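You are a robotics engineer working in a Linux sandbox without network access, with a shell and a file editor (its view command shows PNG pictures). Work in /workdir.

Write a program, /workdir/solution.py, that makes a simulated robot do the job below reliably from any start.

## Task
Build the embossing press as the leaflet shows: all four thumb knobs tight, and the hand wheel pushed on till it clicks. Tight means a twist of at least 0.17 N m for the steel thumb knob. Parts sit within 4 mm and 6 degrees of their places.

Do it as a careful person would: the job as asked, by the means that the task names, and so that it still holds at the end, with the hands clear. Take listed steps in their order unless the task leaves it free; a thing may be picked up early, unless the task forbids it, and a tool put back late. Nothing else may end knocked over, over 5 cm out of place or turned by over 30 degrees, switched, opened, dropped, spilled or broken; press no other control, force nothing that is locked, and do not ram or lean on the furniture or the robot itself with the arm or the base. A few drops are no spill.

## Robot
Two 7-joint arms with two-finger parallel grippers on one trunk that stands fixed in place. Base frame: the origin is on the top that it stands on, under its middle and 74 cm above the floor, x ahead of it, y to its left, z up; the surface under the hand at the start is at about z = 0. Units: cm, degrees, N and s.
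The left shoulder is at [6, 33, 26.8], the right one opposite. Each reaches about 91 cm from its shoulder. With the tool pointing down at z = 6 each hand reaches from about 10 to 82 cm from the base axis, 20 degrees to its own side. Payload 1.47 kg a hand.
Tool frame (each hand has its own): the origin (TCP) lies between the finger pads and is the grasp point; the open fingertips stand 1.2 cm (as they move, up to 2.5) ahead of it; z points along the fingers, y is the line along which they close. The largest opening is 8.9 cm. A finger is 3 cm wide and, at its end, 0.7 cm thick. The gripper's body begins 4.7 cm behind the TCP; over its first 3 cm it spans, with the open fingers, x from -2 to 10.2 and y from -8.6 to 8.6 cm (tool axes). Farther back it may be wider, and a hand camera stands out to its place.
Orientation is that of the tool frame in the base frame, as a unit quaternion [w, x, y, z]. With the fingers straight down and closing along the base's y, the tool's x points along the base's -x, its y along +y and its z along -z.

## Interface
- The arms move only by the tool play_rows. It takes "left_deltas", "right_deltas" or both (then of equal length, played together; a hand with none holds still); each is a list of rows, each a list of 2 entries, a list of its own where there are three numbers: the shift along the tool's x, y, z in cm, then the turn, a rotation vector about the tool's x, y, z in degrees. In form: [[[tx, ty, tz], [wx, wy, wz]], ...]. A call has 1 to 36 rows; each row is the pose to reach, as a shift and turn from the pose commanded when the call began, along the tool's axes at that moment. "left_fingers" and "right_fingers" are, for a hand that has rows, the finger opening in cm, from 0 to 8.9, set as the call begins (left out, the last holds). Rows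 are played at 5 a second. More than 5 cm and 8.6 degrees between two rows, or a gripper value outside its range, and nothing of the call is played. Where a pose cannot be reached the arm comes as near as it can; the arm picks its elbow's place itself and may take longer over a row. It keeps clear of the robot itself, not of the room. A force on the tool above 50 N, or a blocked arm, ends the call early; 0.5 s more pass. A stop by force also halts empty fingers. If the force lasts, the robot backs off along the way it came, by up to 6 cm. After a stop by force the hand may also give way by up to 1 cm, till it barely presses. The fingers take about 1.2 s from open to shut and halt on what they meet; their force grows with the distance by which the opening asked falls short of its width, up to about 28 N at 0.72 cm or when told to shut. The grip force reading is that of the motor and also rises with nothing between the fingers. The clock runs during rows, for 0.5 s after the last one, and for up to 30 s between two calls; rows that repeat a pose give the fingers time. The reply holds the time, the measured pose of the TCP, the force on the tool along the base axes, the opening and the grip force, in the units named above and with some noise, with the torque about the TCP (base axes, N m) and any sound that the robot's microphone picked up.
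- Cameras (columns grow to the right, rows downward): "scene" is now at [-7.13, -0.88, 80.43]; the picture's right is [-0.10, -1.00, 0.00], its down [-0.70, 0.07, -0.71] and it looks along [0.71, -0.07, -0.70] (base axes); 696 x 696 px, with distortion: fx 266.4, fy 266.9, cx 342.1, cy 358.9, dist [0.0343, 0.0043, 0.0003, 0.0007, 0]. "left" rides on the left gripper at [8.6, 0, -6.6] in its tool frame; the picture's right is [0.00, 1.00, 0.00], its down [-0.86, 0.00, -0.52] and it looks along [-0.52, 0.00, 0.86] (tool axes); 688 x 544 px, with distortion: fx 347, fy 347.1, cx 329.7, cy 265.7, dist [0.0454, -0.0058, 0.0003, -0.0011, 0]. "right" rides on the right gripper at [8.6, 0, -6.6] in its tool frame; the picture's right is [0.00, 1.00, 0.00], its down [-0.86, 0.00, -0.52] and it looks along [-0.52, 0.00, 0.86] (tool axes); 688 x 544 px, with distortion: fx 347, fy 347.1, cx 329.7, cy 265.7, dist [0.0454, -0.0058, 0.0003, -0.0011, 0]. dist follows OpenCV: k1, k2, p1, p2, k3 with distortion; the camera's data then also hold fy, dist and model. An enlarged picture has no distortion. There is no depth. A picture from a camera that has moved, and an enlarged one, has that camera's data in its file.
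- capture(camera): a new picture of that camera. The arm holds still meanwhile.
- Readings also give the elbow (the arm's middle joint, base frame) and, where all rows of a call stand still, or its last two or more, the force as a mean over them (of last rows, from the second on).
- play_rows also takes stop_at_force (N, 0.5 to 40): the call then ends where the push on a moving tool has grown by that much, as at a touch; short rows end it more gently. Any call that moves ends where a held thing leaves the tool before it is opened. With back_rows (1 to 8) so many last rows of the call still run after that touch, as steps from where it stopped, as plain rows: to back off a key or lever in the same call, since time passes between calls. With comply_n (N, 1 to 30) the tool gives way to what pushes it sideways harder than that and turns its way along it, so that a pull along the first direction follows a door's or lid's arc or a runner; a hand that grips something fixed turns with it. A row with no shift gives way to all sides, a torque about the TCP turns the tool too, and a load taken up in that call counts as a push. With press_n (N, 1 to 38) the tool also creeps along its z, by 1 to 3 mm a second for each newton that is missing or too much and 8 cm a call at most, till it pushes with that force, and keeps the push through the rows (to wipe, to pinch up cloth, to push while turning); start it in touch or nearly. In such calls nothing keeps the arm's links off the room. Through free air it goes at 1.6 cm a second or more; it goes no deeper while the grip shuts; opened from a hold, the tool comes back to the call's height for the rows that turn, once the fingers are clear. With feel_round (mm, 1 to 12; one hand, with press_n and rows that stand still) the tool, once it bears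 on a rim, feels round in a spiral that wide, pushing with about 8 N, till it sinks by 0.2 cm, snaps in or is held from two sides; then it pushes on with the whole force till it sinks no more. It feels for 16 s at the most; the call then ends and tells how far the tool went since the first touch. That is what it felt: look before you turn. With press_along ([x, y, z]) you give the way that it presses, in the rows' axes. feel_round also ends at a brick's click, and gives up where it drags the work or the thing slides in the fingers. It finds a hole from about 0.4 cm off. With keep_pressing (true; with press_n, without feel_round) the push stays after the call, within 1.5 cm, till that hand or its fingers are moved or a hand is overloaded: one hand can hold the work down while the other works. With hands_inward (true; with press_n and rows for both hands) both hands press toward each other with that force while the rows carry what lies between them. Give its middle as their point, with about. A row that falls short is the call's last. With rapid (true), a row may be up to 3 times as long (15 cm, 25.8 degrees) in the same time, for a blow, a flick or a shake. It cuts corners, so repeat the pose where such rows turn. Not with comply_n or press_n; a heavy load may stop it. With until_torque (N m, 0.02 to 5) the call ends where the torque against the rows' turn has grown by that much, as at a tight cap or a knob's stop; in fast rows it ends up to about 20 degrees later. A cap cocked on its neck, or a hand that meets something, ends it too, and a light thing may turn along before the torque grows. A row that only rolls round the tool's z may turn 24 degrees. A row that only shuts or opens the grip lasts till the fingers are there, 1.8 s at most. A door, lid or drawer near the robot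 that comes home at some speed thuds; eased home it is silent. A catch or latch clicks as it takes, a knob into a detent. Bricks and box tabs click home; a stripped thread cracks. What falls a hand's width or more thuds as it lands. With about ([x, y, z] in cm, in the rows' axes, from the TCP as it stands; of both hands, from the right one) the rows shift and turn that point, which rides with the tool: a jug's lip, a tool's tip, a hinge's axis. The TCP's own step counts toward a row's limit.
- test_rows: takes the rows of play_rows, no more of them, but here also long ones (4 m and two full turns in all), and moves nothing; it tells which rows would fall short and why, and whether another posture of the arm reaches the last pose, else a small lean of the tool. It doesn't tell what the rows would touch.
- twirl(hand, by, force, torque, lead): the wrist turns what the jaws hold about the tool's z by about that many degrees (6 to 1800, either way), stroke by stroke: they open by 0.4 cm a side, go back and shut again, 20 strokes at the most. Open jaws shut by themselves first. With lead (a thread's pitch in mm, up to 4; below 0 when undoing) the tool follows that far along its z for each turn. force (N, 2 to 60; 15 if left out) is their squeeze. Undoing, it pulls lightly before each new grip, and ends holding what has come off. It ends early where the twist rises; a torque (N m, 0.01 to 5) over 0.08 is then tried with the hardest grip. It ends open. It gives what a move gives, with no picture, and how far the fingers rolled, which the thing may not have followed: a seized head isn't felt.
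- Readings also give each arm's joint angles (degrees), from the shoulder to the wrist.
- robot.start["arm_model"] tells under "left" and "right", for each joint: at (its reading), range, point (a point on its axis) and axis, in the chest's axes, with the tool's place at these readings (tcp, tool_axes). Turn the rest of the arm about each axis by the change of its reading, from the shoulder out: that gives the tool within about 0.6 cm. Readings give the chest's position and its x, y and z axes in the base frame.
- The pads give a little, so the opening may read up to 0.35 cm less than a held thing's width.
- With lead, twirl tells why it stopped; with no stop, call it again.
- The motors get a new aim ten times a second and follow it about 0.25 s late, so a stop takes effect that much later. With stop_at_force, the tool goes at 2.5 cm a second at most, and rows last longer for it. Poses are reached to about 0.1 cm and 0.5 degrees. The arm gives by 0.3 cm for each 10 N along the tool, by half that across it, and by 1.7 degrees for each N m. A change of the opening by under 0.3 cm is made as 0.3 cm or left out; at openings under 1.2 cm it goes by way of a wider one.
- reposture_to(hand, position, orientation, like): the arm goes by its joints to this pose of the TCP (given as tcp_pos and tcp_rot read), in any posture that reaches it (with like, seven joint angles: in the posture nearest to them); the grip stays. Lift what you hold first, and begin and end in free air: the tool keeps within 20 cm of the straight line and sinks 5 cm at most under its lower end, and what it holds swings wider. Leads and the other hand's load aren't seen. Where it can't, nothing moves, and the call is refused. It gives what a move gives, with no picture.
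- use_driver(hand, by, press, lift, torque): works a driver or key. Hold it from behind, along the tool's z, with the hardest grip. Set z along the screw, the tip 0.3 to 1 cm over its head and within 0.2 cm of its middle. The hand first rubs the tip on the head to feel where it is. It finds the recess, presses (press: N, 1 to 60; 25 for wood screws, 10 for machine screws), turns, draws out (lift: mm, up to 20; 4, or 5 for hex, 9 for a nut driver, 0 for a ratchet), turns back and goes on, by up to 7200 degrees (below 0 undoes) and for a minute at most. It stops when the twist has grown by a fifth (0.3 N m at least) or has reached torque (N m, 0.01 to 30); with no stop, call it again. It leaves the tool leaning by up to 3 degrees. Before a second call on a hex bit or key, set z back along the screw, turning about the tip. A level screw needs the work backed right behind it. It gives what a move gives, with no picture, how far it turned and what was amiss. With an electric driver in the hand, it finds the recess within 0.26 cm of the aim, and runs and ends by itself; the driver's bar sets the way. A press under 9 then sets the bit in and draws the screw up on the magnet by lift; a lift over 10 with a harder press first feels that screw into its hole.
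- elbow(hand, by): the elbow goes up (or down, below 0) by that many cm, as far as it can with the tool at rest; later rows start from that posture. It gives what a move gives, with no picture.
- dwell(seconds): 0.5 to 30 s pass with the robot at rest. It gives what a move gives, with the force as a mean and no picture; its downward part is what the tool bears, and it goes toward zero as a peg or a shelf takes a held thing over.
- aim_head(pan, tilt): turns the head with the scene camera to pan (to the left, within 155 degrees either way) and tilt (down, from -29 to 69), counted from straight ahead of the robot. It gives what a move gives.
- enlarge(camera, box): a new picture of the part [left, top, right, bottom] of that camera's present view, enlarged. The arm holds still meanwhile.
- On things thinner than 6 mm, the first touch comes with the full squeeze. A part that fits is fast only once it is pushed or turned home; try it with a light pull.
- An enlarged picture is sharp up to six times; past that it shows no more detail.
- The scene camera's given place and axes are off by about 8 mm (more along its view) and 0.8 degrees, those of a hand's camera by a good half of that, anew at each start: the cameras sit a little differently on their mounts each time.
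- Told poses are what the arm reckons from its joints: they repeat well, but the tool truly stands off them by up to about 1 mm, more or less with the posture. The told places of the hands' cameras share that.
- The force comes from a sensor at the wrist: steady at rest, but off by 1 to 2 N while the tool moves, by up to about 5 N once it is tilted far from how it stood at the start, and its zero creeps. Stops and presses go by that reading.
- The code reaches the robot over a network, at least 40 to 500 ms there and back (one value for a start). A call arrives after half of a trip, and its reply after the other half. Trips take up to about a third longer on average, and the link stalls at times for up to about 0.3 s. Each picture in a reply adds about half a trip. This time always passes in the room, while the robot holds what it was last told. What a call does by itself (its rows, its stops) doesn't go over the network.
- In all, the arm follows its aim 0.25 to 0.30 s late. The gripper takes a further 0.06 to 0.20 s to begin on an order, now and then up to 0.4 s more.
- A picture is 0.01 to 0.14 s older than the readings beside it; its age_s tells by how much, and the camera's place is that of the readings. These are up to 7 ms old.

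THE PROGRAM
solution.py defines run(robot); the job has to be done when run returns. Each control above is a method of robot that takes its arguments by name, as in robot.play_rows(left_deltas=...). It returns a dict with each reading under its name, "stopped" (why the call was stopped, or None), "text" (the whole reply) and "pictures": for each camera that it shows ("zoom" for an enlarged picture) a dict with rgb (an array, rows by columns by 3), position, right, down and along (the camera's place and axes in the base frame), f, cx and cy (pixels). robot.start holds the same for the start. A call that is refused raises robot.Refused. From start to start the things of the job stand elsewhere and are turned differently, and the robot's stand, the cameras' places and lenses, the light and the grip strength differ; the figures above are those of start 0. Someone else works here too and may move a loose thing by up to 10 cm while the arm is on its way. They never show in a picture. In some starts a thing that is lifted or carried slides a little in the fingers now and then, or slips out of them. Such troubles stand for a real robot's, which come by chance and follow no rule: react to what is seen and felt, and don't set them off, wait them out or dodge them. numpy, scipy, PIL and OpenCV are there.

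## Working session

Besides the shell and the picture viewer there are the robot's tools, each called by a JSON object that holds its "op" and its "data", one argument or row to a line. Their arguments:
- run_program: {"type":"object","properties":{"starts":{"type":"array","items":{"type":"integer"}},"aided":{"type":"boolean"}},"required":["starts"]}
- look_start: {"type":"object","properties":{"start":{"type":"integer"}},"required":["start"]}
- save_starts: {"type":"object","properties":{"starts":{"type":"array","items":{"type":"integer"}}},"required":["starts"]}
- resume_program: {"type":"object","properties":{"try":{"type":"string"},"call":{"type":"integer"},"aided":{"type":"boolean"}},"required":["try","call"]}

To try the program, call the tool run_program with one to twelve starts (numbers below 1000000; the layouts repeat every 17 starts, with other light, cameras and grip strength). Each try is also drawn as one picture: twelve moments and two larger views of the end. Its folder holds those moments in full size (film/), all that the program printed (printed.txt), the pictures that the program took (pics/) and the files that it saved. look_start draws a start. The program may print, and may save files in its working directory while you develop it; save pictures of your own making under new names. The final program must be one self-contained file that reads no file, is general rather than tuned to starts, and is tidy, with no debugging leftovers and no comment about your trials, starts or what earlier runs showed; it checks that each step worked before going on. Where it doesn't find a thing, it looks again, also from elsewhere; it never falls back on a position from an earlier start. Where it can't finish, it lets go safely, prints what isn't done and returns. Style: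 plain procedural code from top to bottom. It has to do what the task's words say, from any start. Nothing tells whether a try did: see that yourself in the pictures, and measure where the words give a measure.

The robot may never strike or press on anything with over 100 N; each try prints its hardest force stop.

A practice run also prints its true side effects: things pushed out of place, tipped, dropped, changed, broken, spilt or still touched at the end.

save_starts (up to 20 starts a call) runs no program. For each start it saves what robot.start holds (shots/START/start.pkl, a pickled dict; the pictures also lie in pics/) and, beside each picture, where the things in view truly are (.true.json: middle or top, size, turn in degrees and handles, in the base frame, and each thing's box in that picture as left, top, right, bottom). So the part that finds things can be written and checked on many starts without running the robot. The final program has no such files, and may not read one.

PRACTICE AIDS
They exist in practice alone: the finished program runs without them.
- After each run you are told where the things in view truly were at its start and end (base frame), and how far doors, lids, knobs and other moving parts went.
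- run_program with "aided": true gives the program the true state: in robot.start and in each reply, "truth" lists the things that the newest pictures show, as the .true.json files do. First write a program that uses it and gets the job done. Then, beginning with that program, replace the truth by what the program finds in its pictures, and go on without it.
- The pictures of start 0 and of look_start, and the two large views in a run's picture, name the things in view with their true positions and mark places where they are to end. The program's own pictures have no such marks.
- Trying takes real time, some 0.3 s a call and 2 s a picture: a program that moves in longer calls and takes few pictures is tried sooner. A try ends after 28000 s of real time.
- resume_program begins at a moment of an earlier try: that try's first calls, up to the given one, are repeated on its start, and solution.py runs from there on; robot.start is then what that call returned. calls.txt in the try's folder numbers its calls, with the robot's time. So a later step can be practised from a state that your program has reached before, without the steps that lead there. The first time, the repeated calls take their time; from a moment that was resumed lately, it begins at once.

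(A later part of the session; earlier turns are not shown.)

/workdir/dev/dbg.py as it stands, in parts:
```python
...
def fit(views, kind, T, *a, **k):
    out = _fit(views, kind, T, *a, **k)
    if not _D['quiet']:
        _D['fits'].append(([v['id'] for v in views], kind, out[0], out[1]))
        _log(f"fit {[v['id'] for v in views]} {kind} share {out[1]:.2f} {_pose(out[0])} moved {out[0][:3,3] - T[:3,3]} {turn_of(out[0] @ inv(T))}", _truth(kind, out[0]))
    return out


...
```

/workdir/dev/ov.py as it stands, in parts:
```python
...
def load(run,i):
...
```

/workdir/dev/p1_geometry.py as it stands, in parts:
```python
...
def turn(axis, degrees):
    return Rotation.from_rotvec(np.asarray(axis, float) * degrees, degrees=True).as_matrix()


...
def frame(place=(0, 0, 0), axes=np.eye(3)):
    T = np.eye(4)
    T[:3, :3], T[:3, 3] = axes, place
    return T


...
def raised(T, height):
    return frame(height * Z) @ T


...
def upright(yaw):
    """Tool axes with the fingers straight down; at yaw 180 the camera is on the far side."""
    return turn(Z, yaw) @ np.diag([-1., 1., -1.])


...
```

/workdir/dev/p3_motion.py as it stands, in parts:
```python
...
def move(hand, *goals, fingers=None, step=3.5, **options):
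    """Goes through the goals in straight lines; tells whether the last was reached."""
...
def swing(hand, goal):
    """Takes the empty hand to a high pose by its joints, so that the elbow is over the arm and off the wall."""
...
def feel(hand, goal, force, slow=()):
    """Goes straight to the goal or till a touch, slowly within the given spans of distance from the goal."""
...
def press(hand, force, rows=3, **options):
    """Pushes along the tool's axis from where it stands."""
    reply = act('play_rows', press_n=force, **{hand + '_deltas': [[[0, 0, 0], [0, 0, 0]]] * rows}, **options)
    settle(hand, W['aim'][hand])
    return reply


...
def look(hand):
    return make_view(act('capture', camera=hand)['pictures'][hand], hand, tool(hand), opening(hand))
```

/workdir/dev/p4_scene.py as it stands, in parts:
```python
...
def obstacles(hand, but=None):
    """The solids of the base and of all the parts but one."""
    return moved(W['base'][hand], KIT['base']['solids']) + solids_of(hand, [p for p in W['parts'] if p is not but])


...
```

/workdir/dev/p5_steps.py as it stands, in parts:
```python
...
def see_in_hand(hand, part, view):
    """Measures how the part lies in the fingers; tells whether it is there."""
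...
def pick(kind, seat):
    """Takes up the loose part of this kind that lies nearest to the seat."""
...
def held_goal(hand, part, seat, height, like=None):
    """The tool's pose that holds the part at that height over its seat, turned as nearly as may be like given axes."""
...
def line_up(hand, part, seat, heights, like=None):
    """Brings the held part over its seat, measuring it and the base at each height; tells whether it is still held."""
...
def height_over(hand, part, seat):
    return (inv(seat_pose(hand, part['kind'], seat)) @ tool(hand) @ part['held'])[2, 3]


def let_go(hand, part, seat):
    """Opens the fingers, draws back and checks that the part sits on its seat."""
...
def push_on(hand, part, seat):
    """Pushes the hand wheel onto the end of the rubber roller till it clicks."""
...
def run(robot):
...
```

```bash
cd /workdir/dev; cat p3_motion.py p4_scene.py
```

```text
# ---------------------------------------------------------------- moving

HOME = upright(180)
SCAN = turn(Y, -10) @ HOME
HIGH = 22


def act(name, **arguments):
    reply = getattr(W['robot'], name)(**arguments)
    if 'left_tcp_pos' in reply:
        W['reading'] = reply
    return reply


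def reading(hand, name):
    return np.array(W['reading'][f'{hand}_{name}'], float)


def tool(hand):
    return frame(reading(hand, 'tcp_pos'), Rotation.from_quat(np.roll(reading(hand, 'tcp_rot'), -1)).as_matrix())


def opening(hand):
    return float(reading(hand, 'gripper_width'))


def gap(a, b):
    """How far apart two poses are, in cm and in degrees."""
    return norm(a[:3, 3] - b[:3, 3]), norm(turn_of(inv(a) @ b))


def near(a, b, cm, degrees):
    return bool((np.array(gap(a, b)) < (cm, degrees)).all())


def line(a, b, step=3.5, twist=6.):
    """Poses on the straight way from a to b; the wrist turns by way of its middle position."""
    start, end = (turn_of(T[:3, :3] @ HOME.T) for T in (a, b))
    n = int(max(gap(a, b)[0] / step, norm(end - start) / twist)) + 1
    return [frame(a[:3, 3] + t * (b[:3, 3] - a[:3, 3]), turn(start + t * (end - start), 1) @ HOME)
            for t in np.arange(1, n + 1) / n]


def settle(hand, aim):
    """Keeps track of the pose that the arm was last told: the measured one wanders about it."""
    error = inv(aim) @ tool(hand)
    error = np.append(error[:3, 3], turn_of(error))
    W['aim'][hand] = aim @ nudge(error * np.where(abs(error) > [.25] * 3 + [1] * 3, 1, .2))


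def play(hand, poses, fingers=None, **options):
    """Plays the poses, and tells why they were stopped, if they were."""
    if fingers is not None:
        options[hand + '_fingers'] = float(np.clip(fingers, 0, 8.9))
    while poses:
        rows = [inv(W['aim'][hand]) @ T for T in poses[:36]]
        rows = rows[:next((i for i, T in enumerate(rows) if i and norm(turn_of(T)) > 170), 36)]
        options[hand + '_deltas'] = [[T[:3, 3].tolist(), turn_of(T).tolist()] for T in rows]
        stopped = act('play_rows', **options)['stopped']
        last, poses = poses[len(rows) - 1], poses[len(rows):]
        settle(hand, last)
        if stopped or (poses and not near(tool(hand), last, 1, 2)):
            return stopped or 'fell short'
    return None


def move(hand, *goals, fingers=None, step=3.5, **options):
    """Goes through the goals in straight lines; tells whether the last was reached."""
    poses = [W['aim'][hand]]
    for goal in goals:
        poses += line(poses[-1], goal, step)
    stopped = play(hand, poses[1:] + poses[-1:], fingers, **options)
    return not stopped and near(tool(hand), goals[-1], .6, 2)


def yaw_of(T):
    return np.degrees(np.arctan2(-T[1, 0], -T[0, 0])) % 360


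def bearing(hand, T):
    """By how much the arm points inward to reach the pose."""
    x, y, _ = T[:3, 3] - 24 * T[:3, 2] - W['shoulder'][hand]
    return np.degrees(np.arctan2(-y * HANDS[hand], x))


def swing(hand, goal):
    """Takes the empty hand to a high pose by its joints, so that the elbow is over the arm and off the wall."""
    if tool(hand)[2, 3] < HIGH - 2:
        rise(hand, HIGH - tool(hand)[2, 3])
    inward = bearing(hand, goal)
    like = [inward, 0, 0, 120, 0, 60, np.clip(inward + HANDS[hand] * (yaw_of(goal) - 180), -170, 170)]
    try:
        act('reposture_to', hand=hand, position=goal[:3, 3].tolist(), like=[float(a) for a in like],
            orientation=np.roll(Rotation.from_matrix(goal[:3, :3]).as_quat(), 1).tolist())
    except W['robot'].Refused:
        return False
    settle(hand, goal)
    return near(tool(hand), goal, 1, 3)


def mind_elbow(hand):
    """Lifts the elbow back over the arm where it has drifted outward."""
    outward = turn(Z, -HANDS[hand] * bearing(hand, tool(hand))) @ Y * HANDS[hand]
    if (reading(hand, 'elbow') - W['shoulder'][hand]) @ outward > 5:
        act('elbow', hand=hand, by=8)


def travel(hand, goal, height):
    """Goes up, across with the TCP at least at that height, and down to the goal."""
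    here = W['aim'][hand]
    if norm((goal - here)[:2, 3]) > 1.5 or gap(here, goal)[1] > 15:
        start, end = (raised(T, max(0, height - T[2, 3])) for T in (here, goal))
        ways = line(start, end, 14, 90)
        for way in [[start] + ways[:1]] + [[T] for T in ways[1:]]:
            arrived = move(hand, *way)
            mind_elbow(hand)
            if not arrived:
                return False
    return move(hand, goal)


def reach(hand, goal, fingers):
    """Brings the empty hand to the goal from above."""
    if not near(tool(hand), goal, 4, 20):
        take_turn(hand)
        if not swing(hand, raised(goal, max(0, HIGH - goal[2, 3]))):
            return False
    return move(hand, goal, fingers=fingers)


def set_fingers(hand, width):
    rows = 3 + int(abs(width - opening(hand)) * .8)
    act('play_rows', **{hand + '_deltas': [[[0, 0, 0], [0, 0, 0]]] * rows, hand + '_fingers': float(np.clip(width, 0, 8.9))})
    return opening(hand)


def feel(hand, goal, force, slow=()):
    """Goes straight to the goal or till a touch, slowly within the given spans of distance from the goal."""
    poses = []
    for T in line(W['aim'][hand], goal, .04, .2)[::-1]:
        fine = any(least <= gap(T, goal)[0] <= most for least, most in slow)
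        if not poses or not near(T, poses[0], .13 if fine else .44, 2):
            poses.insert(0, T)
    return play(hand, poses + [goal], stop_at_force=force)


def press(hand, force, rows=3, **options):
    """Pushes along the tool's axis from where it stands."""
    reply = act('play_rows', press_n=force, **{hand + '_deltas': [[[0, 0, 0], [0, 0, 0]]] * rows}, **options)
    settle(hand, W['aim'][hand])
    return reply


def rise(hand, height, **options):
    return move(hand, raised(W['aim'][hand], height), **options)


def park(hand):
    """Takes the hand out of the other one's way."""
    goal = frame((51, W['middle'] + 33 * HANDS[hand], 32), SCAN)
    if gap(tool(hand), goal)[0] > 2:
        swing(hand, goal)


def take_turn(hand):
    park('left' if hand == 'right' else 'right')


def look(hand):
    return make_view(act('capture', camera=hand)['pictures'][hand], hand, tool(hand), opening(hand))


# ---------------------------------------------------------------- the scene

def seat_pose(hand, kind, seat):
    return W['base'][hand] @ frame(seat, turn(X, -90 * (kind == 'hand wheel')))


def pose_of(hand, part):
    return part['pose'] if part['seat'] is None else W['base'][hand] @ part['pose']


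def solids_of(hand, parts):
    return [solid for part in parts for solid in moved(pose_of(hand, part), KIT[part['kind']]['solids'])]


def obstacles(hand, but=None):
    """The solids of the base and of all the parts but one."""
    return moved(W['base'][hand], KIT['base']['solids']) + solids_of(hand, [p for p in W['parts'] if p is not but])


def find_base():
    """Unfolds both arms and looks for the press's base."""
    for y in (26, 14, 36):
        found = []
        for hand, side in HANDS.items():
            swing(hand, frame((51, y * side, 34), SCAN))
            set_fingers(hand, 8.9)
            found += search(look(hand), 'base')[:1]
        merit, T = max(found, key=lambda t: t[0], default=(0, None))
        if merit > .3:
            T = frame((*T[:2, 3], MAT_Z + PLATE), turn(Z, turn_of(T)[2]))
            W.update(base={hand: T for hand in HANDS}, middle=T[1, 3])
            return
    raise Trouble('the base of the press was not found')


def calibrate(hand):
    """Measures the base from all round, and with it how the camera truly sits on the hand."""
    take_turn(hand)
    base, views = W['base'][hand], []
    for yaw, lean, height in ((180, -20 * HANDS[hand] * X, 20), (90, 0 * X, 18), (180, 16 * Y, 18), (270, 0 * X, 18),
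                              (180, -18 * Y, 20), (180, 10 * HANDS[hand] * X, 26)):
        if swing(hand, frame(base[:3, 3] + height * turn(lean, 1)[:, 2], turn(lean, 1) @ upright(yaw))):
            views.append(look(hand))
    leeway = [.5, .5, .5, .6, .6, .6, .3] + [2, 2, .01, .001, .001, 5] + [.04] * 3 * len(views)
    x = np.zeros(len(leeway))

    def guess(x):
        return [corrected(dict(view, told=frame(slip) @ view['told']), x[:7])
                for view, slip in zip(views, x[13:].reshape(-1, 3))], base @ nudge(x[7:13])

    def misfits(x):
        cameras, T = guess(x)
        return np.concatenate([misfit(camera, T, match) for camera, match in zip(cameras, matches)])

    for reach in (1, .7, .5, .35, .25, .17, .12, .1, .08):
        cameras, T = guess(x)
        matches = [match_edges(camera, KIT['base'], T, reach) for camera in cameras]
        x = adjust(x, leeway, misfits, reach)
    if (abs(misfits(x)) < .06).sum() < .4 * sum(match['count'] for match in matches):
        raise Trouble('the base of the press could not be measured')
    W['mount'][hand], W['base'][hand] = x[:7], guess(x)[1]


def overlap(kind, T, solids):
    return (distance(apply(T, KIT[kind]['skin']), solids) < .15).mean() > .3


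def take_stock(views):
    """Notes the loose parts that the views show."""
    mounted = [part for part in W['parts'] if part['seat'] is not None]
    missing = {kind: len(seats) - sum(part['kind'] == kind for part in mounted) for kind, seats in SEATS.items()}
    W['parts'] = mounted
    press = obstacles('left')
    found = [(merit, kind, T) for view in views for kind in SEATS if missing[kind]
             for merit, T in search(view, kind, press)]
    for merit, kind, T in sorted(found, key=lambda t: -t[0]):
        if merit > .2 and missing[kind] and not overlap(kind, T, obstacles('left')):
            W['parts'].append(dict(kind=kind, pose=T, seat=None))
            missing[kind] -= 1
    return not any(missing.values())


def survey():
    """Looks over the mat, from more and more places till every part is found."""
    views = []
    for places in ([('left', 51, 22), ('right', 51, 22)], [('left', 46, 4)], [('left', 45, 31), ('right', 45, 31)],
                   [('right', 55, 10), ('left', 55, 14)]):
        for hand, x, y in places:
            reach(hand, frame((x, W['middle'] + y * HANDS[hand], 32), SCAN), 8.9)
            views.append(look(hand))
        if take_stock(views):
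            return
```

```bash
cd /workdir/dev; cat p5_steps.py; cat dbg.py mk.py; cat lg.sh
```

```text
# ---------------------------------------------------------------- picking and placing

# How a part is held, in its own frame: where the fingertips' middle is, the tool's yaw, the part's width there,
# how much wider the fingers are to go round it and to let it go, and how far over its seat they may let it go.
GRIPS = {
    'lower block': [((0, 0, 1.7), 0, 2.2, 2., 1., .75)],
    'steel roller': [((0, -1, -.9), 90, 2.8, 1.8, 1., 0)],
    'feed table': [((0, 0, 2.7), 90, 5.6, 2., .5, .6)],
    'tall block': [((0, 0, 1.9), 0, 2.2, 2., 1., 0)],
    'rubber roller': [((0, -2, -.9), 90, 2.8, 1.8, 1., 0)],
    'pressure block': [((0, 0, .3), 90, 7.2, 1.6, 1., 0)],
    'bridge': [((0, 0, 1.4), 90, 2., 2.4, 1.5, 0)],
    'thumb knob': [((0, 0, .55), yaw, 2.42, 1.6, .8, 0) for yaw in range(15, 180, 30)],
    'gear guard': [((0, -.5, 6), 90, 5.2, 2., .6, 0)],
    'hand wheel': [((0, 0, .9), yaw, 5.56, 2., 1.5, 0) for yaw in range(15, 180, 30)],
}

# How far over its seat a part first meets what guides it.
ENTRY = {'lower block': 9.5, 'steel roller': 2.1, 'feed table': 1.6, 'tall block': 6.9, 'rubber roller': 2.1,
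         'pressure block': 3.5, 'bridge': 2.3, 'thumb knob': 1.5, 'gear guard': 1.6, 'hand wheel': 1.5}


def clearance(T, width, solids, ways=(0, 1.5, 3, 5)):
    """The least room round the hand as it comes along its own axis to the pose."""
    points = skin(gripper(width), .5)
    near = [s for s in solids if norm((s[1] - T)[:2, 3]) < 13 + norm(s[2])]
    return min(distance(apply(T @ frame(-way * Z), points), near).min() for way in ways)


def choose_grip(hand, part, seat):
    """The grip with the most room for the fingers and the easiest turn of the wrist."""
    options, solids = [], obstacles(hand, part)
    for tips, yaw, width, wider, looser, drop in GRIPS[part['kind']]:
        for flip in (0, 180):
            T = pose_of(hand, part) @ frame(tips + fingertip(width) * Z, upright(yaw + flip))
            if abs(yaw_of(T) - 180) < 118:
                for extra in (wider, wider / 2):
                    room = clearance(T, width + extra, solids)
                    merit = min(room, .8) + .3 * extra / wider - abs(yaw_of(T) - 180) / 400
                    merit += .02 * np.sign(seat[1] or 1) * T[1, 0] * -1
                    options.append((merit, dict(pose=T, width=width, open=width + extra, loose=width + looser,
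                                                drop=drop, room=room)))
    return max(options, key=lambda t: t[0])[1]


def carry_height(hand, part=None):
    """The TCP's height at which the hand, and the part in it, clear the posts."""
    below = 2.5
    if part is not None:
        below = max(below, norm(apply(part['held'], KIT[part['kind']]['skin']) * Z, axis=1).max())
    return W['base'][hand][2, 3] + POST_TOP + 2.5 + below


def see_in_hand(hand, part, view):
    """Measures how the part lies in the fingers; tells whether it is there."""
    T, fits = view['tool'], []
    for shift, tilt in [(0 * X, 0)] + [(s, 0) for s in (.6 * X, -.6 * X, .6 * Z, 1.2 * Z)] + [(0 * X, t) for t in (-12, 12, -25, 25)]:
        start = T @ frame(shift, turn(Y, tilt)) @ part['held']
        fits.append(fit([view], part['kind'], start, (.5, .05, .5, 1, 10, 1), .35, axes=T[:3, :3]))
        if fits[-1][1] > .7:
            break
    pose, share = max(fits, key=lambda t: t[1])
    if share > .45:
        part['held'] = inv(T) @ pose
    return share > .45


def pick(kind, seat):
    """Takes up the loose part of this kind that lies nearest to the seat."""
    target = seat_pose('left', kind, seat)[:3, 3]
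    for attempt in range(5):
        loose = [part for part in W['parts'] if part['kind'] == kind and part['seat'] is None]
        if attempt or not loose:
            survey()
            loose = [part for part in W['parts'] if part['kind'] == kind and part['seat'] is None]
        if not loose:
            continue
        part = min(loose, key=lambda p: norm(p['pose'][:3, 3] - target))
        hand = 'left' if part['pose'][1, 3] > W['middle'] else 'right'
        grip = choose_grip(hand, part, seat)
        reach(hand, raised(grip['pose'], 6.5), grip['open'])
        part['pose'], share = fit([look(hand)], kind, part['pose'], ON_MAT, .5, obstacles(hand, part))
        if share < .55:
            continue
        part['grip'] = grip = choose_grip(hand, part, seat)
        reach(hand, raised(grip['pose'], 4.5), grip['open'])
        if not feel(hand, grip['pose'], 5):
            T, share = fit([look(hand)], kind, part['pose'], ON_MAT, .35, obstacles(hand, part))
            if share > .5 and near(T, part['pose'], .3, 5):
                set_fingers(hand, grip['width'] - .9)
                if holding(hand, part):
                    part['held'] = inv(grip['pose']) @ part['pose']
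                    rise(hand, 3, step=1)
                    return hand, part
                set_fingers(hand, grip['open'])
        rise(hand, 8)
    raise Trouble(f'no {kind} could be taken up')


def holding(hand, part):
    return abs(opening(hand) - part['grip']['width'] + .15) < .45


def held_goal(hand, part, seat, height, like=None):
    """The tool's pose that holds the part at that height over its seat, turned as nearly as may be like given axes."""
    kind, like = part['kind'], frame(axes=tool(hand)[:3, :3] if like is None else like)
    S = seat_pose(hand, kind, seat) @ frame(height * Z)
    if 'roller' in kind:
        return min((S @ frame(axes=turn(Y, a)) @ inv(part['held']) for a in np.arange(-30, 30.1, .5)),
                   key=lambda T: T[2, 2])
    if kind == 'gear guard' and height > ENTRY[kind] + .45:
        S = S @ frame(-.4 * Y)
    return min((S @ frame(axes=turn(Z, a)) @ inv(part['held']) for a in range(0, 360, KIT[kind]['repeat'])),
               key=lambda T: gap(T, like)[1])


def line_up(hand, part, seat, heights, like=None):
    """Brings the held part over its seat, measuring it and the base at each height; tells whether it is still held."""
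    for height in heights:
        travel(hand, held_goal(hand, part, seat, height, like), carry_height(hand, part))
        view = look(hand)
        if not holding(hand, part) or not see_in_hand(hand, part, view):
            return False
        cover = moved(view['tool'] @ part['held'], KIT[part['kind']]['solids'])
        cover += solids_of(hand, [p for p in W['parts'] if p is not part])
        W['base'][hand] = fit([view], 'base', W['base'][hand], (.03, .03, .003, .001, .001, .02), .17, cover)[0]
    return True


def height_over(hand, part, seat):
    return (inv(seat_pose(hand, part['kind'], seat)) @ tool(hand) @ part['held'])[2, 3]


def let_go(hand, part, seat):
    """Opens the fingers, draws back and checks that the part sits on its seat."""
    axes = (inv(W['base'][hand]) @ held_goal(hand, part, seat, 0) @ part['held'])[:3, :3]
    part.update(seat=seat, pose=frame(seat, axes))
    set_fingers(hand, part['grip']['loose'])
    move(hand, W['aim'][hand] @ frame(-7 * Z), step=1.5)
    T, share = fit([look(hand)], part['kind'], pose_of(hand, part), (.3, .3, .5, 3, 3, 30), .35, obstacles(hand, part))
    return share > .3 and gap(T, pose_of(hand, part))[0] < .35


def lower(hand, part, seat, depth, touch=6):
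    """Lowers the part onto what guides it and on to that height over its seat, feeling round where it catches."""
    entry = ENTRY[part['kind']]
    move(hand, held_goal(hand, part, seat, entry + .4))
    end = depth or -.3
    feel(hand, held_goal(hand, part, seat, end), touch, [(0, .8), (entry - end - .4, 99)])
    for _ in range(3):
        if height_over(hand, part, seat) < depth + .25:
            return True
        press(hand, 6, feel_round=2)
    return height_over(hand, part, seat) < depth + .25


def slide_on(hand, part, seat):
    """Sets the part over its posts or pins, or into its notches."""
    entry = ENTRY[part['kind']]
    for heights in ((entry + 2.5, entry + .5), (entry + .5,), (entry + .5,)):
        if not line_up(hand, part, seat, heights):
            return False
        if lower(hand, part, seat, part['grip']['drop']):
            return let_go(hand, part, seat)
        rise(hand, entry + .5 - height_over(hand, part, seat), step=1)
    return False


def screw_on(hand, part, seat):
    """Starts the knob on its post in one long turn, tries it with a light pull, and twirls it tight."""
    like = upright(min(330, 330 - HANDS[hand] * bearing(hand, seat_pose(hand, 'thumb knob', seat) @ frame(axes=HOME))))
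    if not line_up(hand, part, seat, (4, 2), like) or not lower(hand, part, seat, .9, 4):
        return False
    roll = [[[0, 0, 0], [0, 0, a]] for a in np.linspace(0, 168 + HANDS[hand] * reading(hand, 'joint angles')[6], 25)[1:]]
    act('play_rows', press_n=4, comply_n=2, about=part['held'][:3, 3].tolist(), **{hand + '_deltas': roll})
    W['aim'][hand] = tool(hand)
    if not feel(hand, raised(tool(hand), .5), 4, [(0, 9)]):
        return False
    for _ in range(5):
        reply = act('twirl', hand=hand, by=1440, force=15, torque=.25, lead=1.25)
        W['aim'][hand] = tool(hand)
        if 'torque asked' in reply['text']:
            return let_go(hand, part, seat)
    return False


def push_on(hand, part, seat):
    """Pushes the hand wheel onto the end of the rubber roller till it clicks."""
    if not line_up(hand, part, seat, (6, 3, 2), turn(X, -90) @ upright(90)):
        return False
    move(hand, held_goal(hand, part, seat, 1.9))
    feel(hand, held_goal(hand, part, seat, -.3), 6, [(0, 9)])
    print(height_over(hand, part, seat))
    look(hand)
    press(hand, 30, feel_round=3)
    print(height_over(hand, part, seat))
    look(hand)
    return let_go(hand, part, seat)


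def run(robot):
    W.update(robot=robot, reading=robot.start, mount={hand: np.zeros(7) for hand in HANDS}, mat={}, parts=[], aim={})
    W['shoulder'] = {hand: np.add(robot.start['chest position'], robot.start['arm_model'][hand]['point'][0])
                     for hand in HANDS}
    W['aim'] = {hand: tool(hand) for hand in HANDS}
    find_base()
    for hand in HANDS:
        calibrate(hand)
    survey()
    build()


def build():
    for kind, seats in SEATS.items():
        for seat in seats:
            if any(p['kind'] == kind and p['seat'] == seat for p in W['parts']):
                continue
            hand, part = pick(kind, seat)
            if not {'thumb knob': screw_on, 'hand wheel': push_on}.get(kind, slide_on)(hand, part, seat):
                raise Trouble(f'the {kind} did not go on')
    for hand in HANDS:
        park(hand)


# ================================================================ development only
import pickle as _pk, time as _tm, base64 as _b64, traceback as _tb, zlib as _zl
np.set_printoptions(precision=2, suppress=True, linewidth=220)
_D = dict(n=0, log=[], fits=[], views={}, depth=0, states=[], truth=None, quiet=0)


def _log(*a):
    _D['log'].append('  ' * _D['depth'] + ' '.join(str(x) for x in a))


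def _pose(T):
    return f'{T[:3, 3]} r{turn_of(T)}'


def _wrap(name, show=None, after=None):
    inner = globals()[name]

    def outer(*a, **k):
        _log(f'> {name}', show(*a, **k) if show else '')
        _D['depth'] += 1
        try:
            out = inner(*a, **k)
        finally:
            _D['depth'] -= 1
        if after:
            _log(f'< {name}', after(out, *a, **k))
        return out
    globals()[name] = outer


_act = act


def act(name, **k):
    try:
        r = _act(name, **k)
    except Exception as e:
        _log('REFUSED', name, e)
        raise
    _D['n'] += 1
    if r.get('truth') is not None:
        _D['truth'] = r['truth']
    h = k.get('hand') or k.get('camera') or ('left' if 'left_deltas' in k else 'right')
    opts = {a: (len(b) if a.endswith('deltas') else np.round(b, 2).tolist() if isinstance(b, (float, list)) else b) for a, b in k.items() if a not in ('hand',)}
    opts = ' '.join(f'{a.split("_")[-1]}={b}' for a, b in opts.items())
    if 'left_tcp_pos' in r:
        T = tool(h)
        extra = [l for l in r['text'].split('\n') if not l.startswith(('left', 'right', 't:', 'chest', 'head'))]
        if name == 'play_rows' and h + '_deltas' in k and h in W['aim']:
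            e = k[h + '_deltas'][-1]; E = W['aim'][h] @ nudge(np.r_[e[0], e[1]])
            extra.insert(0, f'e{T[:3,3] - E[:3,3]}')
        _log(f"#{_D['n']} t{r['t']:.0f} {h[0]} {name.replace('play_rows', '')} {opts} -> {T[:3,3]} rel{turn_of(T[:3,:3] @ HOME.T).round(1)} F{reading(h,'wrist_force')} M{reading(h,'ft_torque')} w{opening(h)} g{r[h+'_grip_force']} j{reading(h,'joint angles').round().astype(int)} el{reading(h,'elbow').round()}", ' | '.join(extra).replace('the force on the tool changed by as much as was asked; the commanded pose now lies on the row\'s line, as far along as the tool got', 'FORCE')[:700])
    else:
        _log(f"#{_D['n']} {h[0]} {name}")
    return r


_make_view = make_view


def make_view(picture, hand, tool, width):
    v = _make_view(picture, hand, tool, width)
    v['id'] = _D['n']
    _D['views'][v['id']] = dict(picture={a: b for a, b in picture.items() if a != 'rgb'}, hand=hand, tool=tool, width=width, mount=W['mount'][hand].copy(), truth=_D['truth'])
    return v


_NAMES = {'lower block': 'lower b', 'tall block': 'tall b', 'bridge': 'press bridge', 'thumb knob': 'steel thumb'}
_fit, _search = fit, search


def _truth(kind, T):
    if not _D['truth'] or kind not in KIT:
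        return ''
    s = KIT[kind]['skin']
    c = apply(T, (s.min(0) + s.max(0)) / 2)
    o = [t for t in _D['truth'] if t['name'].startswith(_NAMES.get(kind, kind))]
    if not o:
        return ''
    t = min(o, key=lambda t: norm(t['centre'] - c))
    return f"err{c - t['centre']} true yaw {t['yaw']} tilt {t['tilt']}"


def fit(views, kind, T, *a, **k):
    out = _fit(views, kind, T, *a, **k)
    if not _D['quiet']:
        _D['fits'].append(([v['id'] for v in views], kind, out[0], out[1]))
        _log(f"fit {[v['id'] for v in views]} {kind} share {out[1]:.2f} {_pose(out[0])} moved {out[0][:3,3] - T[:3,3]} {turn_of(out[0] @ inv(T))}", _truth(kind, out[0]))
    return out


def search(view, kind, *a, **k):
    _D['quiet'] += 1
    out = _search(view, kind, *a, **k)
    _D['quiet'] -= 1
    u = []
    for m, T in out:
        if m > .12 and all(norm(T[:3, 3] - U[:3, 3]) > 1.5 for _, U in u):
            u.append((m, T))
    if u:
        _log('search', view['id'], kind, ' | '.join(f'{m:.2f} {T[:3,3].round(1)} {turn_of(T).round()}' for m, T in u))
    return out


def _state():
    _D['states'].append((_D['n'], _pk.dumps({a: b for a, b in W.items() if a not in ('robot', 'reading')})))
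    return f"STATE {_D['n']}"


_wrap('calibrate', lambda h: h, lambda o, h: f"{W['mount'][h]} base {_pose(W['base'][h])}")
_wrap('take_stock', None, lambda o, *a, **k: f"{o} " + '; '.join(f"{p['kind']} {p['pose'][:3,3].round(1)} {turn_of(p['pose']).round()}" for p in W['parts'] if p['seat'] is None))
_wrap('pick', lambda kind, *a, **k: f'{kind} {a} {_state()}', lambda o, *a, **k: f"{o[0]} room {o[1]['grip']['room']:.2f} held {_pose(o[1]['held'])}")
for _n in ('slide_on', 'let_go', 'screw_on', 'push_on', 'line_up'):
    if _n in globals():
        _wrap(_n, lambda h, p, *a, **k: p['kind'], lambda o, *a, **k: o)
_wrap('see_in_hand', None, lambda o, h, p, *a, **k: f"{o} held {_pose(p['held'])}")
_run = run
_RESUME = None


def run(robot):
    t = _tm.time()
    try:
        if _RESUME:
            W.update(_pk.loads(_zl.decompress(_b64.b64decode(_RESUME[1]))), robot=robot, reading=robot.start)
            _D['n'] = _RESUME[0]
            if 'left_tcp_pos' not in robot.start:
                act('dwell', seconds=.5)
            exec(_RESUME[2], globals())
        else:
            _run(robot)
    except BaseException:
        _log(_tb.format_exc())
        print(_tb.format_exc()[-600:])
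    finally:
        _state()
        open('log.txt', 'w').write('\n'.join(_D['log']) + '\n')
        _pk.dump({a: _D[a] for a in ('fits', 'views', 'states')}, open('dbg.pkl', 'wb'))
        print('calls', _D['n'], 'real', round(_tm.time() - t), 'cpu', round(_tm.process_time()))
"""mk.py final | dev | resume RUN CALL [code]"""
import sys,glob,pickle,base64,zlib
src=''.join(open(f).read() for f in sorted(glob.glob('/workdir/dev/p[0-9]_*.py')))
mode=sys.argv[1]
if mode!='final':
    d=open('/workdir/dev/dbg.py').read()
    if mode=='resume':
        D=pickle.load(open(f'/workdir/runs/{sys.argv[2]}/dbg.pkl','rb')); n=int(sys.argv[3])
        st=[s for s in D['states'] if s[0]<=n][-1]
        code=sys.argv[4] if len(sys.argv)>4 else 'build()'
        if code.endswith('.py'): code=open(code).read()
        print('state of call',st[0])
        d=d.replace('_RESUME = None',f'_RESUME = ({n}, {base64.b64encode(zlib.compress(st[1])).decode()!r}, {code!r})')
    src+=d
compile(src,'s','exec')
open('/workdir/solution.py','w').write(src)
print(len(src.split('\n')),'lines')
#!/bin/bash
# lg.sh RUN : the log without the routine lines
grep -vE "capture$|> see_in|> line_up|< line_up True|< see_in_hand True|search " /workdir/runs/$1/log.txt | sed -E 's/ \|? ?hardest press[^|]*\| stops so far: [0-9]+//; s/ el\[[^]]*\]//; s/ g[0-9.]+ / /; s/\[ +/[/g; s/ +\]/]/g; s/ +/ /g; s/ true yaw.*//' | cut -c1-${2:-330}
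```

```bash
cd /workdir; ls; ls runs start0 start0/pics shots | head -80; dev/lg.sh 012 300 | tail -40; cat dev/ov.py
```

```text
dev
pics
runs
shots
solution.py
start0
v
runs:
002_start1
003_start0
004_start0
005_start0
006_start0
007_start12
007_start3
007_start4
007_start9
008_start0
009_start0
010_start0
011_start0
012_start0

shots:
0
1
10
11
12
13
14
15
16
2
3
4
5
6
7
8
9

start0:
pics

start0/pics:
000_left.json
000_left.png
000_right.json
000_right.png
000_scene.json
000_scene.png
"""ov.py RUN cols [crop] ids... : overlays of logged fits on the pictures of those calls"""
import sys,pickle,glob,os
from PIL import Image
_d='/workdir/dev/'
exec(open(_d+'p1_geometry.py').read()+open(_d+'p2_vision.py').read())
np.set_printoptions(precision=2,suppress=True,linewidth=200)
def draw(view,items,up=1):
    im=cv2.resize(np.clip((view['image']/16)**2,0,255).astype(np.uint8),None,fx=up,fy=up,interpolation=cv2.INTER_CUBIC)
    for k,T in items:
        p,t=outline(KIT[k],apply(inv(T),view['camera'][:3,3])); p=apply(T,p); p=p[in_sight(view,p)] if len(p) else p
        for u in (project(view,p)[0]+.5)*up-.5: cv2.circle(im,(int(round(u[0]*16)),int(round(u[1]*16))),12,(255,255,0) if k!='base' else (255,80,80),-1,cv2.LINE_AA,4)
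    return im
_C={}
def dbg(run):
    if run not in _C: _C[run]=pickle.load(open(f'/workdir/runs/{run}/dbg.pkl','rb'))
    return _C[run]
def load(run,i):
    D=dbg(run); v=D['views'][i]
    fs=sorted(glob.glob(f'/workdir/runs/{run}/pics/*_{v["hand"]}.png')+glob.glob(f'/workdir/runs/{run}/pics/*_zoom.png'))
    import json
    def same(f):
        j=json.load(open(f[:-4]+'.json')); return norm(np.array(j['position'])-v['picture']['position'])<.005 and abs(j['f']-v['picture']['f'])<.1 and abs(j.get('age_s',0)-v['picture'].get('age_s',0))<1e-4
    f=min([f for f in fs if same(f)],key=lambda f:abs(int(os.path.basename(f).split('_')[0])-i))
    W.setdefault('mount',{})[v['hand']]=v['mount']; W.setdefault('mat',{})
    o=make_view(dict(v['picture'],rgb=np.array(Image.open(f).convert('RGB'))),v['hand'],v['tool'],v['width']); o['id']=i
    return o
def state(run,n):
    W.update(pickle.loads([s for s in dbg(run)['states'] if s[0]<=n][-1][1]))
def sheet(ims,cols,out='/workdir/v/a.png'):
    ims=list(ims)+[0*ims[0]]*(-len(ims)%cols)
    cv2.imwrite(out,np.vstack([np.hstack(ims[i:i+cols]) for i in range(0,len(ims),cols)])[...,::-1])
if __name__=='__main__':
    run,cols=sys.argv[1],int(sys.argv[2]); a=sys.argv[3:]; ims=[]
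    crop='crop' in a; raw='raw' in a
    for i in [int(x) for x in a if x.isdigit()]:
        v=load(run,i); best={}
        for ids,k,T,s in dbg(run)['fits']:
            if i in ids and s>=best.get(k,(0,0))[1]: best[k]=(T,s)
        im=draw(v,[] if raw else [(k,T) for k,(T,s) in best.items()],2 if crop else 1)
        if crop: im=im[400:944,316:1004].copy()
        cv2.putText(im,f'{i} '+' '.join(f'{k} {s:.2f}' for k,(T,s) in best.items()),(5,20),0,.6,(255,255,255),2); ims.append(im)
    sheet(ims,cols)grep: /workdir/runs/012/log.txt: No such file or directory
```

View /workdir/start0/pics/000_scene.png

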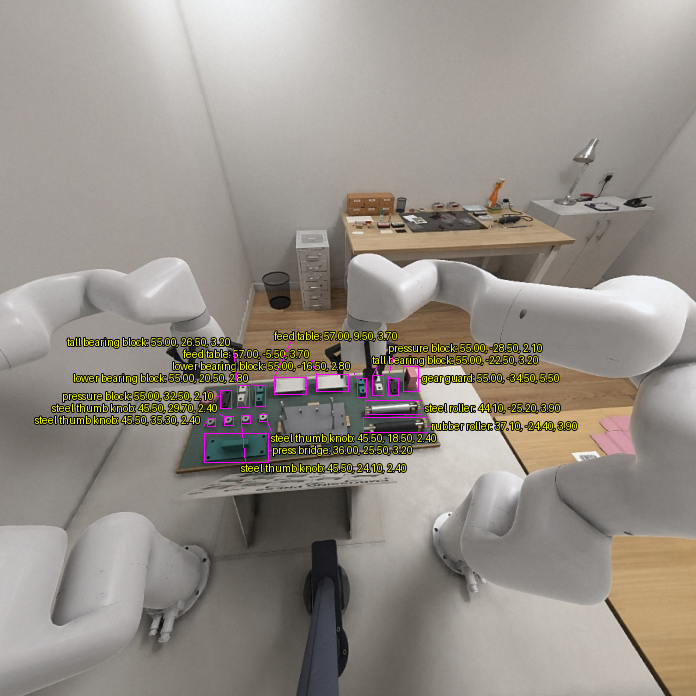

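```bash
cd /workdir; dev/lg.sh 012_start0 300 | tail -42; ls pics v runs/012_start0 | head -80
```

```text
 #305 t824 r force=5 deltas=11 -> [55.04 -35.07 9.7] rel[0.4 -0. 89.8] F[-0.2 0.5 0.8] M[-0.08 -0.04 0.] w7.17 j[3 14 -6 122 2 44 -94] e[0.01 -0.02 -0.02]
 fit [306] gear guard share 0.92 [55.05 -34.52 1.56] r[0.16 -0.04 0.13] moved [0.01 -0.01 0.06] [-0.12 0.01 0.07] err[0.05 -0.03 0.06]
 #307 t826 r deltas=5 fingers=4.3 -> [55.04 -35.07 9.72] rel[0.3 -0.1 89.8] F[-0.1 0.8 1.1] M[-0.11 -0.04 0.] w5.21 j[3 14 -6 122 2 44 -94] e[0. -0.01 0.]
 #308 t828 r deltas=5 -> [55. -35.09 12.76] rel[0.3 -0.1 89.8] F[-0.1 0.5 0.] M[-0.08 -0.03 0.] w5.21 j[3 11 -6 121 2 48 -94] e[-0.04 -0.03 0.04]
< pick right room 99.00 held [0.5 -0. 8.23] r[-127.28 -127.28 -0.]
> slide_on gear guard
 #309 t830 r deltas=7 -> [50.49 -26.06 22.91] rel[0.3 -0.1 90.] F[-0.1 0.5 0.2] M[-0.07 -0.02 0.] w5.21 j[9 -3 0 121 0 63 -81] e[-0.05 0. -0.02]
 #310 t832 r deltas=4 -> [45.99 -17.06 22.93] rel[0.3 -0.1 90.] F[0.2 0.3 0.3] M[-0.05 0.03 -0.01] w5.21 j[14 -7 7 125 1 63 -69] e[-0.06 0.01 0.]
 #311 t833 r deltas=4 -> [41.47 -8.09 22.94] rel[-0.4 0. 90.2] F[-0.1 0.3 0.2] M[-0.05 -0.03 -0.01] w5.21 j[20 -7 14 124 2 62 -56] e[-0.09 -0.02 0.01]
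 #312 t834 r deltas=4 -> [41.56 -8.09 15.] rel[-0.4 0. 90.2] F[-0.3 0.3 0.1] M[-0.06 -0.06 -0.01] w5.21 j[20 -1 15 132 0 49 -55] e[-0. -0.02 -0.03]
 fit [313] gear guard share 0.56 [41.69 -7.93 7.08] r[-3.61 -0.72 -0.13] moved [0.1 -0.3 0.31] [-3.37 -0.48 -0.3] err[0.04 -0.08 0.27]
 fit [313] gear guard share 0.31 [41.58 -7.4 6.48] r[1.15 0.2 -0.03] moved [-0.01 -0.38 -0.28] [1.39 0.44 -0.19] err[-0.01 0.12 -0.32]
 fit [313] gear guard share 0.49 [41.68 -8.63 5.97] r[1.72 -0.47 0.02] moved [0.08 -0.41 -0.8] [1.96 -0.22 -0.14] err[0.05 -1.15 -0.83]
 fit [313] gear guard share 0.31 [41.59 -7.43 6.44] r[1.25 0.12 -0.01] moved [-0. 0.2 0.27] [1.49 0.37 -0.17] err[0. 0.09 -0.36]
 fit [313] gear guard share 0.19 [41.62 -7.59 5.5] r[-0.18 -0.04 -0.01] moved [0.02 0.04 -0.07] [0.07 0.2 -0.18] err[0.01 0.02 -1.3]
 fit [313] gear guard share 0.51 [41.72 -9.43 6.43] r[-10.36 -0.65 0.21] moved [0.12 -0.09 -0.42] [1.89 -0.38 0.11] err[0.07 -1.11 -0.43]
 fit [313] gear guard share 0.44 [41.6 -6.64 7.24] r[3.53 -1.15 0.68] moved [0.01 -0.72 0.19] [-8.22 -0.98 0.38] err[-0.08 0.71 0.43]
 fit [313] gear guard share 0.35 [41.62 -10.97 7.33] r[-22.22 -0.53 0.22] moved [0.02 0.18 -0.01] [3.03 -0.21 0.17] err[-0.02 -1.86 0.23]
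 fit [313] gear guard share 0.21 [41.6 -4.16 7.38] r[25.1 -0.49 0.02] moved [0.02 0.03 -0.36] [0.34 -0.24 -0.25] err[-0.03 1.75 0.2]
 fit [313] base share 0.87 [41.56 3.23 2.7] r[-0. -0. 0.03] moved [0.01 0. -0.] [0. 0. 0.] 
 #314 t836 r deltas=2 -> [41.51 -8.26 12.64] rel[2.9 -2.2 90.2] F[-0.2 0.6 0.2] M[-0.1 -0.04 -0.01] w5.21 j[20 1 14 135 4 43 -59] e[-0.03 -0.03 -0.05]
 fit [315] gear guard share 0.34 [41.52 -7.35 4.52] r[2.55 0.13 0.11] moved [-0.02 0.26 -0.22] [2.67 0.11 0.15] err[0.03 -0.03 0.01]
 fit [315] gear guard share 0.26 [41.5 -6.5 5.19] r[2.5 0.38 0.08] moved [-0.04 0.52 0.42] [2.62 0.36 0.13] err[0.03 0.83 0.68]
 fit [315] gear guard share 0.43 [41.51 -9.62 4.94] r[-11.58 0.99 -0.46] moved [-0.03 -1.4 0.23] [-11.46 0.97 -0.41] err[0.08 -1.31 0.36]
 fit [315] gear guard share 0.25 [41.53 -7.9 4.53] r[-2.62 -0.02 0.46] moved [-0.01 -0.31 0.39] [-2.49 -0.04 0.5] err[0.03 -0.21 0.03]
 fit [315] gear guard share 0.11 [41.56 -7.44 3.5] r[0.97 -0.36 -0.07] moved [0.03 0.11 -0.04] [1.1 -0.38 -0.03] err[0.03 -0.01 -1.]
 fit [315] gear guard share 0.42 [41.49 -9.84 4.6] r[-12.68 1.07 -0.39] moved [-0.05 -0.57 -0.18] [-0.56 1.05 -0.56] err[0.07 -1.46 -0.]
 fit [315] gear guard share 0.34 [41.52 -6.46 4.88] r[7.24 0.05 0.18] moved [-0.02 -0.48 -0.17] [-4.64 -0.05 0.33] err[0.02 0.53 0.34]
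 fit [315] gear guard share 0.34 [41.63 -10.7 5.63] r[-23.82 0.15 0.17] moved [0.07 0.31 0.42] [1.3 0.25 -0.04] err[0.14 -1.59 0.79]
 fit [315] gear guard share 0.18 [41.52 -4.39 5.82] r[27.14 0.35 -0.2] moved [-0.01 -0.06 0.07] [2.27 0.19 0.08] err[0.04 1.28 0.88]
 < see_in_hand False held [0.2 0.1 7.92] r[125.03 125.66 3.17]
 < line_up False
< slide_on False
Traceback (most recent call last):
 File "solution.py", line 1110, in run
 exec(_RESUME[2], globals())
 ~~~~^^^^^^^^^^^^^^^^^^^^^^^
 File "<string>", line 4, in <module>
 File "solution.py", line 977, in build
 raise Trouble(f'the {kind} did not go on')
<run_path>.Trouble: the gear guard did not go on

pics:

runs/012_start0:
calls.txt
dbg.pkl
film
film.png
log.txt
pics
printed.txt
solution.py

v:
a.png
all.png
b.png
c.png
```

```bash
cd /workdir; for r in 002_start1 003_start0 004_start0 005_start0 006_start0; do echo $r; ls runs/$r/pics | grep png | tr '\n' ' '; echo; done; cat shots/0/pics/000_scene.true.json | python3 -c "
import json,sys
for t in json.load(sys.stdin): print(t)" | cut -c1-260
```

```text
002_start1
000_left.png 000_right.png 000_scene.png 
003_start0
000_left.png 000_right.png 000_scene.png 008_left.png 009_zoom.png 010_zoom.png 011_zoom.png 012_zoom.png 
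004_start0
000_left.png 000_right.png 000_scene.png 009_left.png 010_zoom.png 011_zoom.png 012_zoom.png 013_zoom.png 
005_start0
000_left.png 000_right.png 000_scene.png 008_left.png 009_zoom.png 010_zoom.png 011_zoom.png 012_zoom.png 013_zoom.png 014_zoom.png 015_zoom.png 016_zoom.png 017_zoom.png 019_left.png 020_zoom.png 021_zoom.png 022_zoom.png 025_left.png 026_zoom.png 027_zoom.png 028_zoom.png 030_left.png 031_zoom.png 035_left.png 036_zoom.png 037_zoom.png 039_left.png 040_zoom.png 041_zoom.png 045_left.png 047_zoom.png 048_zoom.png 049_zoom.png 053_right.png 054_zoom.png 055_zoom.png 057_right.png 058_zoom.png 059_zoom.png 061_right.png 062_zoom.png 063_zoom.png 065_zoom.png 070_right.png 071_zoom.png 072_zoom.png 076_right.png 077_zoom.png 078_zoom.png 084_right.png 085_zoom.png 086_zoom.png 
006_start0
000_left.png 000_right.png 000_scene.png 005_scene.png 008_zoom.png 011_zoom.png 015_zoom.png 017_zoom.png 019_zoom.png 022_zoom.png 026_left.png 028_left.png 030_left.png 033_left.png 035_zoom.png 
time_s
things
```

View /workdir/runs/005_start0/pics/009_zoom.png

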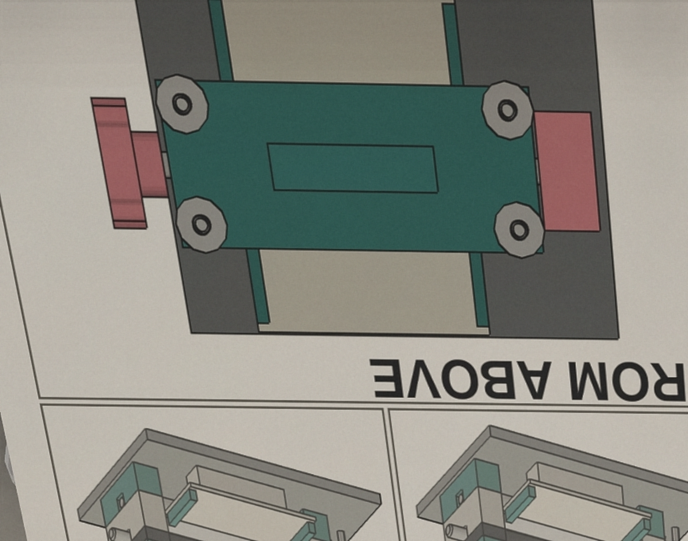

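```bash
cd /workdir; cat shots/0/pics/000_scene.true.json | python3 -c "
import json,sys
for t in json.load(sys.stdin)['things']: print(t)" | cut -c1-260; cat shots/0/pics/000_left.true.json | python3 -c "
import json,sys
for t in json.load(sys.stdin)['things']: print(t)" | grep -i wheel | cut -c1-260
```

```text
{'name': 'lower bearing block', 'centre': [55.0, -16.5, 2.8], 'size': [2.2, 7.2, 2.6], 'yaw': 90.0, 'tilt': 0, 'foot_top_z': [1.5, 4.1], 'box': [357, 378, 366, 397]}
{'name': 'tall bearing block', 'centre': [55.0, -22.5, 3.2], 'size': [2.2, 7.2, 3.4], 'yaw': 90.0, 'tilt': 0, 'foot_top_z': [1.5, 4.9], 'box': [372, 375, 383, 395]}
{'name': 'pressure block', 'centre': [55.0, -28.5, 2.1], 'size': [2.2, 7.2, 1.2], 'yaw': 90.0, 'tilt': 0, 'foot_top_z': [1.5, 2.7], 'box': [388, 378, 398, 395]}
{'name': 'feed table', 'centre': [57.0, -5.5, 3.7], 'size': [11.6, 5.6, 4.4], 'yaw': 90.0, 'tilt': 0, 'foot_top_z': [1.5, 5.9], 'box': [316, 374, 348, 391]}
{'name': 'lower bearing block', 'centre': [55.0, 20.5, 2.8], 'size': [2.2, 7.2, 2.6], 'yaw': 90.0, 'tilt': 0, 'foot_top_z': [1.5, 4.1], 'box': [255, 385, 265, 406]}
{'name': 'tall bearing block', 'centre': [55.0, 26.5, 3.2], 'size': [2.2, 7.2, 3.4], 'yaw': 90.0, 'tilt': 0, 'foot_top_z': [1.5, 4.9], 'box': [237, 385, 249, 407]}
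{'name': 'pressure block', 'centre': [55.0, 32.5, 2.1], 'size': [2.2, 7.2, 1.2], 'yaw': 90.0, 'tilt': 0, 'foot_top_z': [1.5, 2.7], 'box': [220, 390, 231, 408]}
{'name': 'feed table', 'centre': [57.0, 9.5, 3.7], 'size': [11.6, 5.6, 4.4], 'yaw': 90.0, 'tilt': 0, 'foot_top_z': [1.5, 5.9], 'box': [274, 377, 306, 394]}
{'name': 'steel roller', 'centre': [44.1, -25.2, 3.9], 'size': [3.3, 3.3, 18.9], 'yaw': 180.0, 'tilt': 90, 'foot_top_z': [2.0, 5.8], 'box': [365, 400, 421, 414]}
{'name': 'rubber roller', 'centre': [37.1, -24.4, 3.9], 'size': [3.3, 3.3, 20.5], 'yaw': 180.0, 'tilt': 90, 'foot_top_z': [2.0, 5.8], 'box': [363, 417, 427, 432]}
{'name': 'press bridge', 'centre': [36.0, 25.5, 3.2], 'size': [17.8, 7.2, 3.4], 'yaw': 90.0, 'tilt': 0, 'foot_top_z': [1.5, 4.9], 'box': [204, 433, 268, 462]}
{'name': 'gear guard', 'centre': [55.0, -34.5, 5.5], 'size': [2.8, 5.2, 8.0], 'yaw': 90.0, 'tilt': 0, 'foot_top_z': [1.5, 9.5], 'box': [403, 366, 418, 391]}
{'name': 'steel thumb knob', 'centre': [45.5, 18.5, 2.4], 'size': [2.5, 2.5, 1.7], 'yaw': 90.0, 'tilt': 0, 'foot_top_z': [1.5, 3.2], 'box': [259, 414, 267, 421]}
{'name': 'steel thumb knob', 'centre': [45.5, 24.1, 2.4], 'size': [2.5, 2.5, 1.7], 'yaw': 90.0, 'tilt': 0, 'foot_top_z': [1.5, 3.2], 'box': [241, 415, 250, 423]}
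{'name': 'steel thumb knob', 'centre': [45.5, 29.7, 2.4], 'size': [2.5, 2.5, 1.7], 'yaw': 90.0, 'tilt': 0, 'foot_top_z': [1.5, 3.2], 'box': [224, 416, 233, 425]}
{'name': 'steel thumb knob', 'centre': [45.5, 35.3, 2.4], 'size': [2.5, 2.5, 1.7], 'yaw': 90.0, 'tilt': 0, 'foot_top_z': [1.5, 3.2], 'box': [207, 418, 215, 426]}
```

```bash
cd /workdir/dev; python3 - <<'E'
s=open('p5_steps.py').read()
s=s.replace("""                    merit += .02 * np.sign(seat[1] or 1) * T[1, 0] * -1
""","""                    merit -= .02 * np.sign(seat[1] or 1) * T[1, 0] + (flip > 0 and part['kind'] == 'gear guard')
""")
a=s.index("def see_in_hand"); b=s.index("def pick(")
s=s[:a]+'''def see_in_hand(hand, part, view):
    """Measures how the part lies in the fingers; tells whether it is there."""
    T, cover = view['tool'], obstacles(hand, part)
    pose, share = fit([view], part['kind'], T @ part['held'], (.03, .03, .005, .05, .05, .3), .17, cover, T[:3, :3])
    slides = [(0, 0, 0)] + [(x, z, 0) for x, z in ((.6, 0), (-.6, 0), (0, .6), (0, 1.2))]
    for x, z, tilt in slides + [(0, 0, tilt) for tilt in (-12, 12, -25, 25)]:
        start = T @ frame((x, 0, z), turn(Y, tilt)) @ part['held']
        other, better = fit([view], part['kind'], start, (.5, .05, .5, 1, 10, 1), .35, cover, T[:3, :3])
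        if better > share + .08:
            pose, share = other, better
        if share > .7:
            break
    if share > .45:
        part['held'] = inv(T) @ pose
    return share > .45


'''+s[b:]
a=s.index("def push_on"); b=s.index("def run(")
s=s[:a]+'''def push_on(hand, part, seat):
    """Pushes the hand wheel onto the end of the rubber roller till it clicks."""
    like = turn(X, -90) @ upright(90)
    swing(hand, raised(held_goal(hand, part, seat, 8, like), 14))
    move(hand, held_goal(hand, part, seat, 8, like))
    if not line_up(hand, part, seat, (7, 4, 2), like):
        return False
    move(hand, held_goal(hand, part, seat, 1.9))
    feel(hand, held_goal(hand, part, seat, -.3), 6, [(0, 9)])
    print(height_over(hand, part, seat))
    look(hand)
    press(hand, 30, feel_round=3)
    print(height_over(hand, part, seat))
    look(hand)
    return let_go(hand, part, seat)


'''+s[b:]
open('p5_steps.py','w').write(s)
E
python3 mk.py resume 012_start0 299 "SEATS['thumb knob']=SEATS['thumb knob'][:1]; del SEATS['hand wheel']; build()"; grep -n "" ../runs/012_start0/calls.txt | sed -n 295,303p | cut -c1-200
```

```text
state of call 299
1127 lines
295:295 789.8 s twirl
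296:296 810.3 s twirl
297:297 811.5 s play_rows
298:298 813.4 s play_rows
299:299 813.5 s capture
300:300 815.9 s reposture_to
301:301 818.6 s reposture_to
302:302 819.9 s play_rows
303:303 820.0 s capture
```

```bash
cd /workdir/dev; python3 mk.py resume 012_start0 299 "SEATS['thumb knob']=SEATS['thumb knob'][:1]; build()"
```

```text
state of call 299
1127 lines
```

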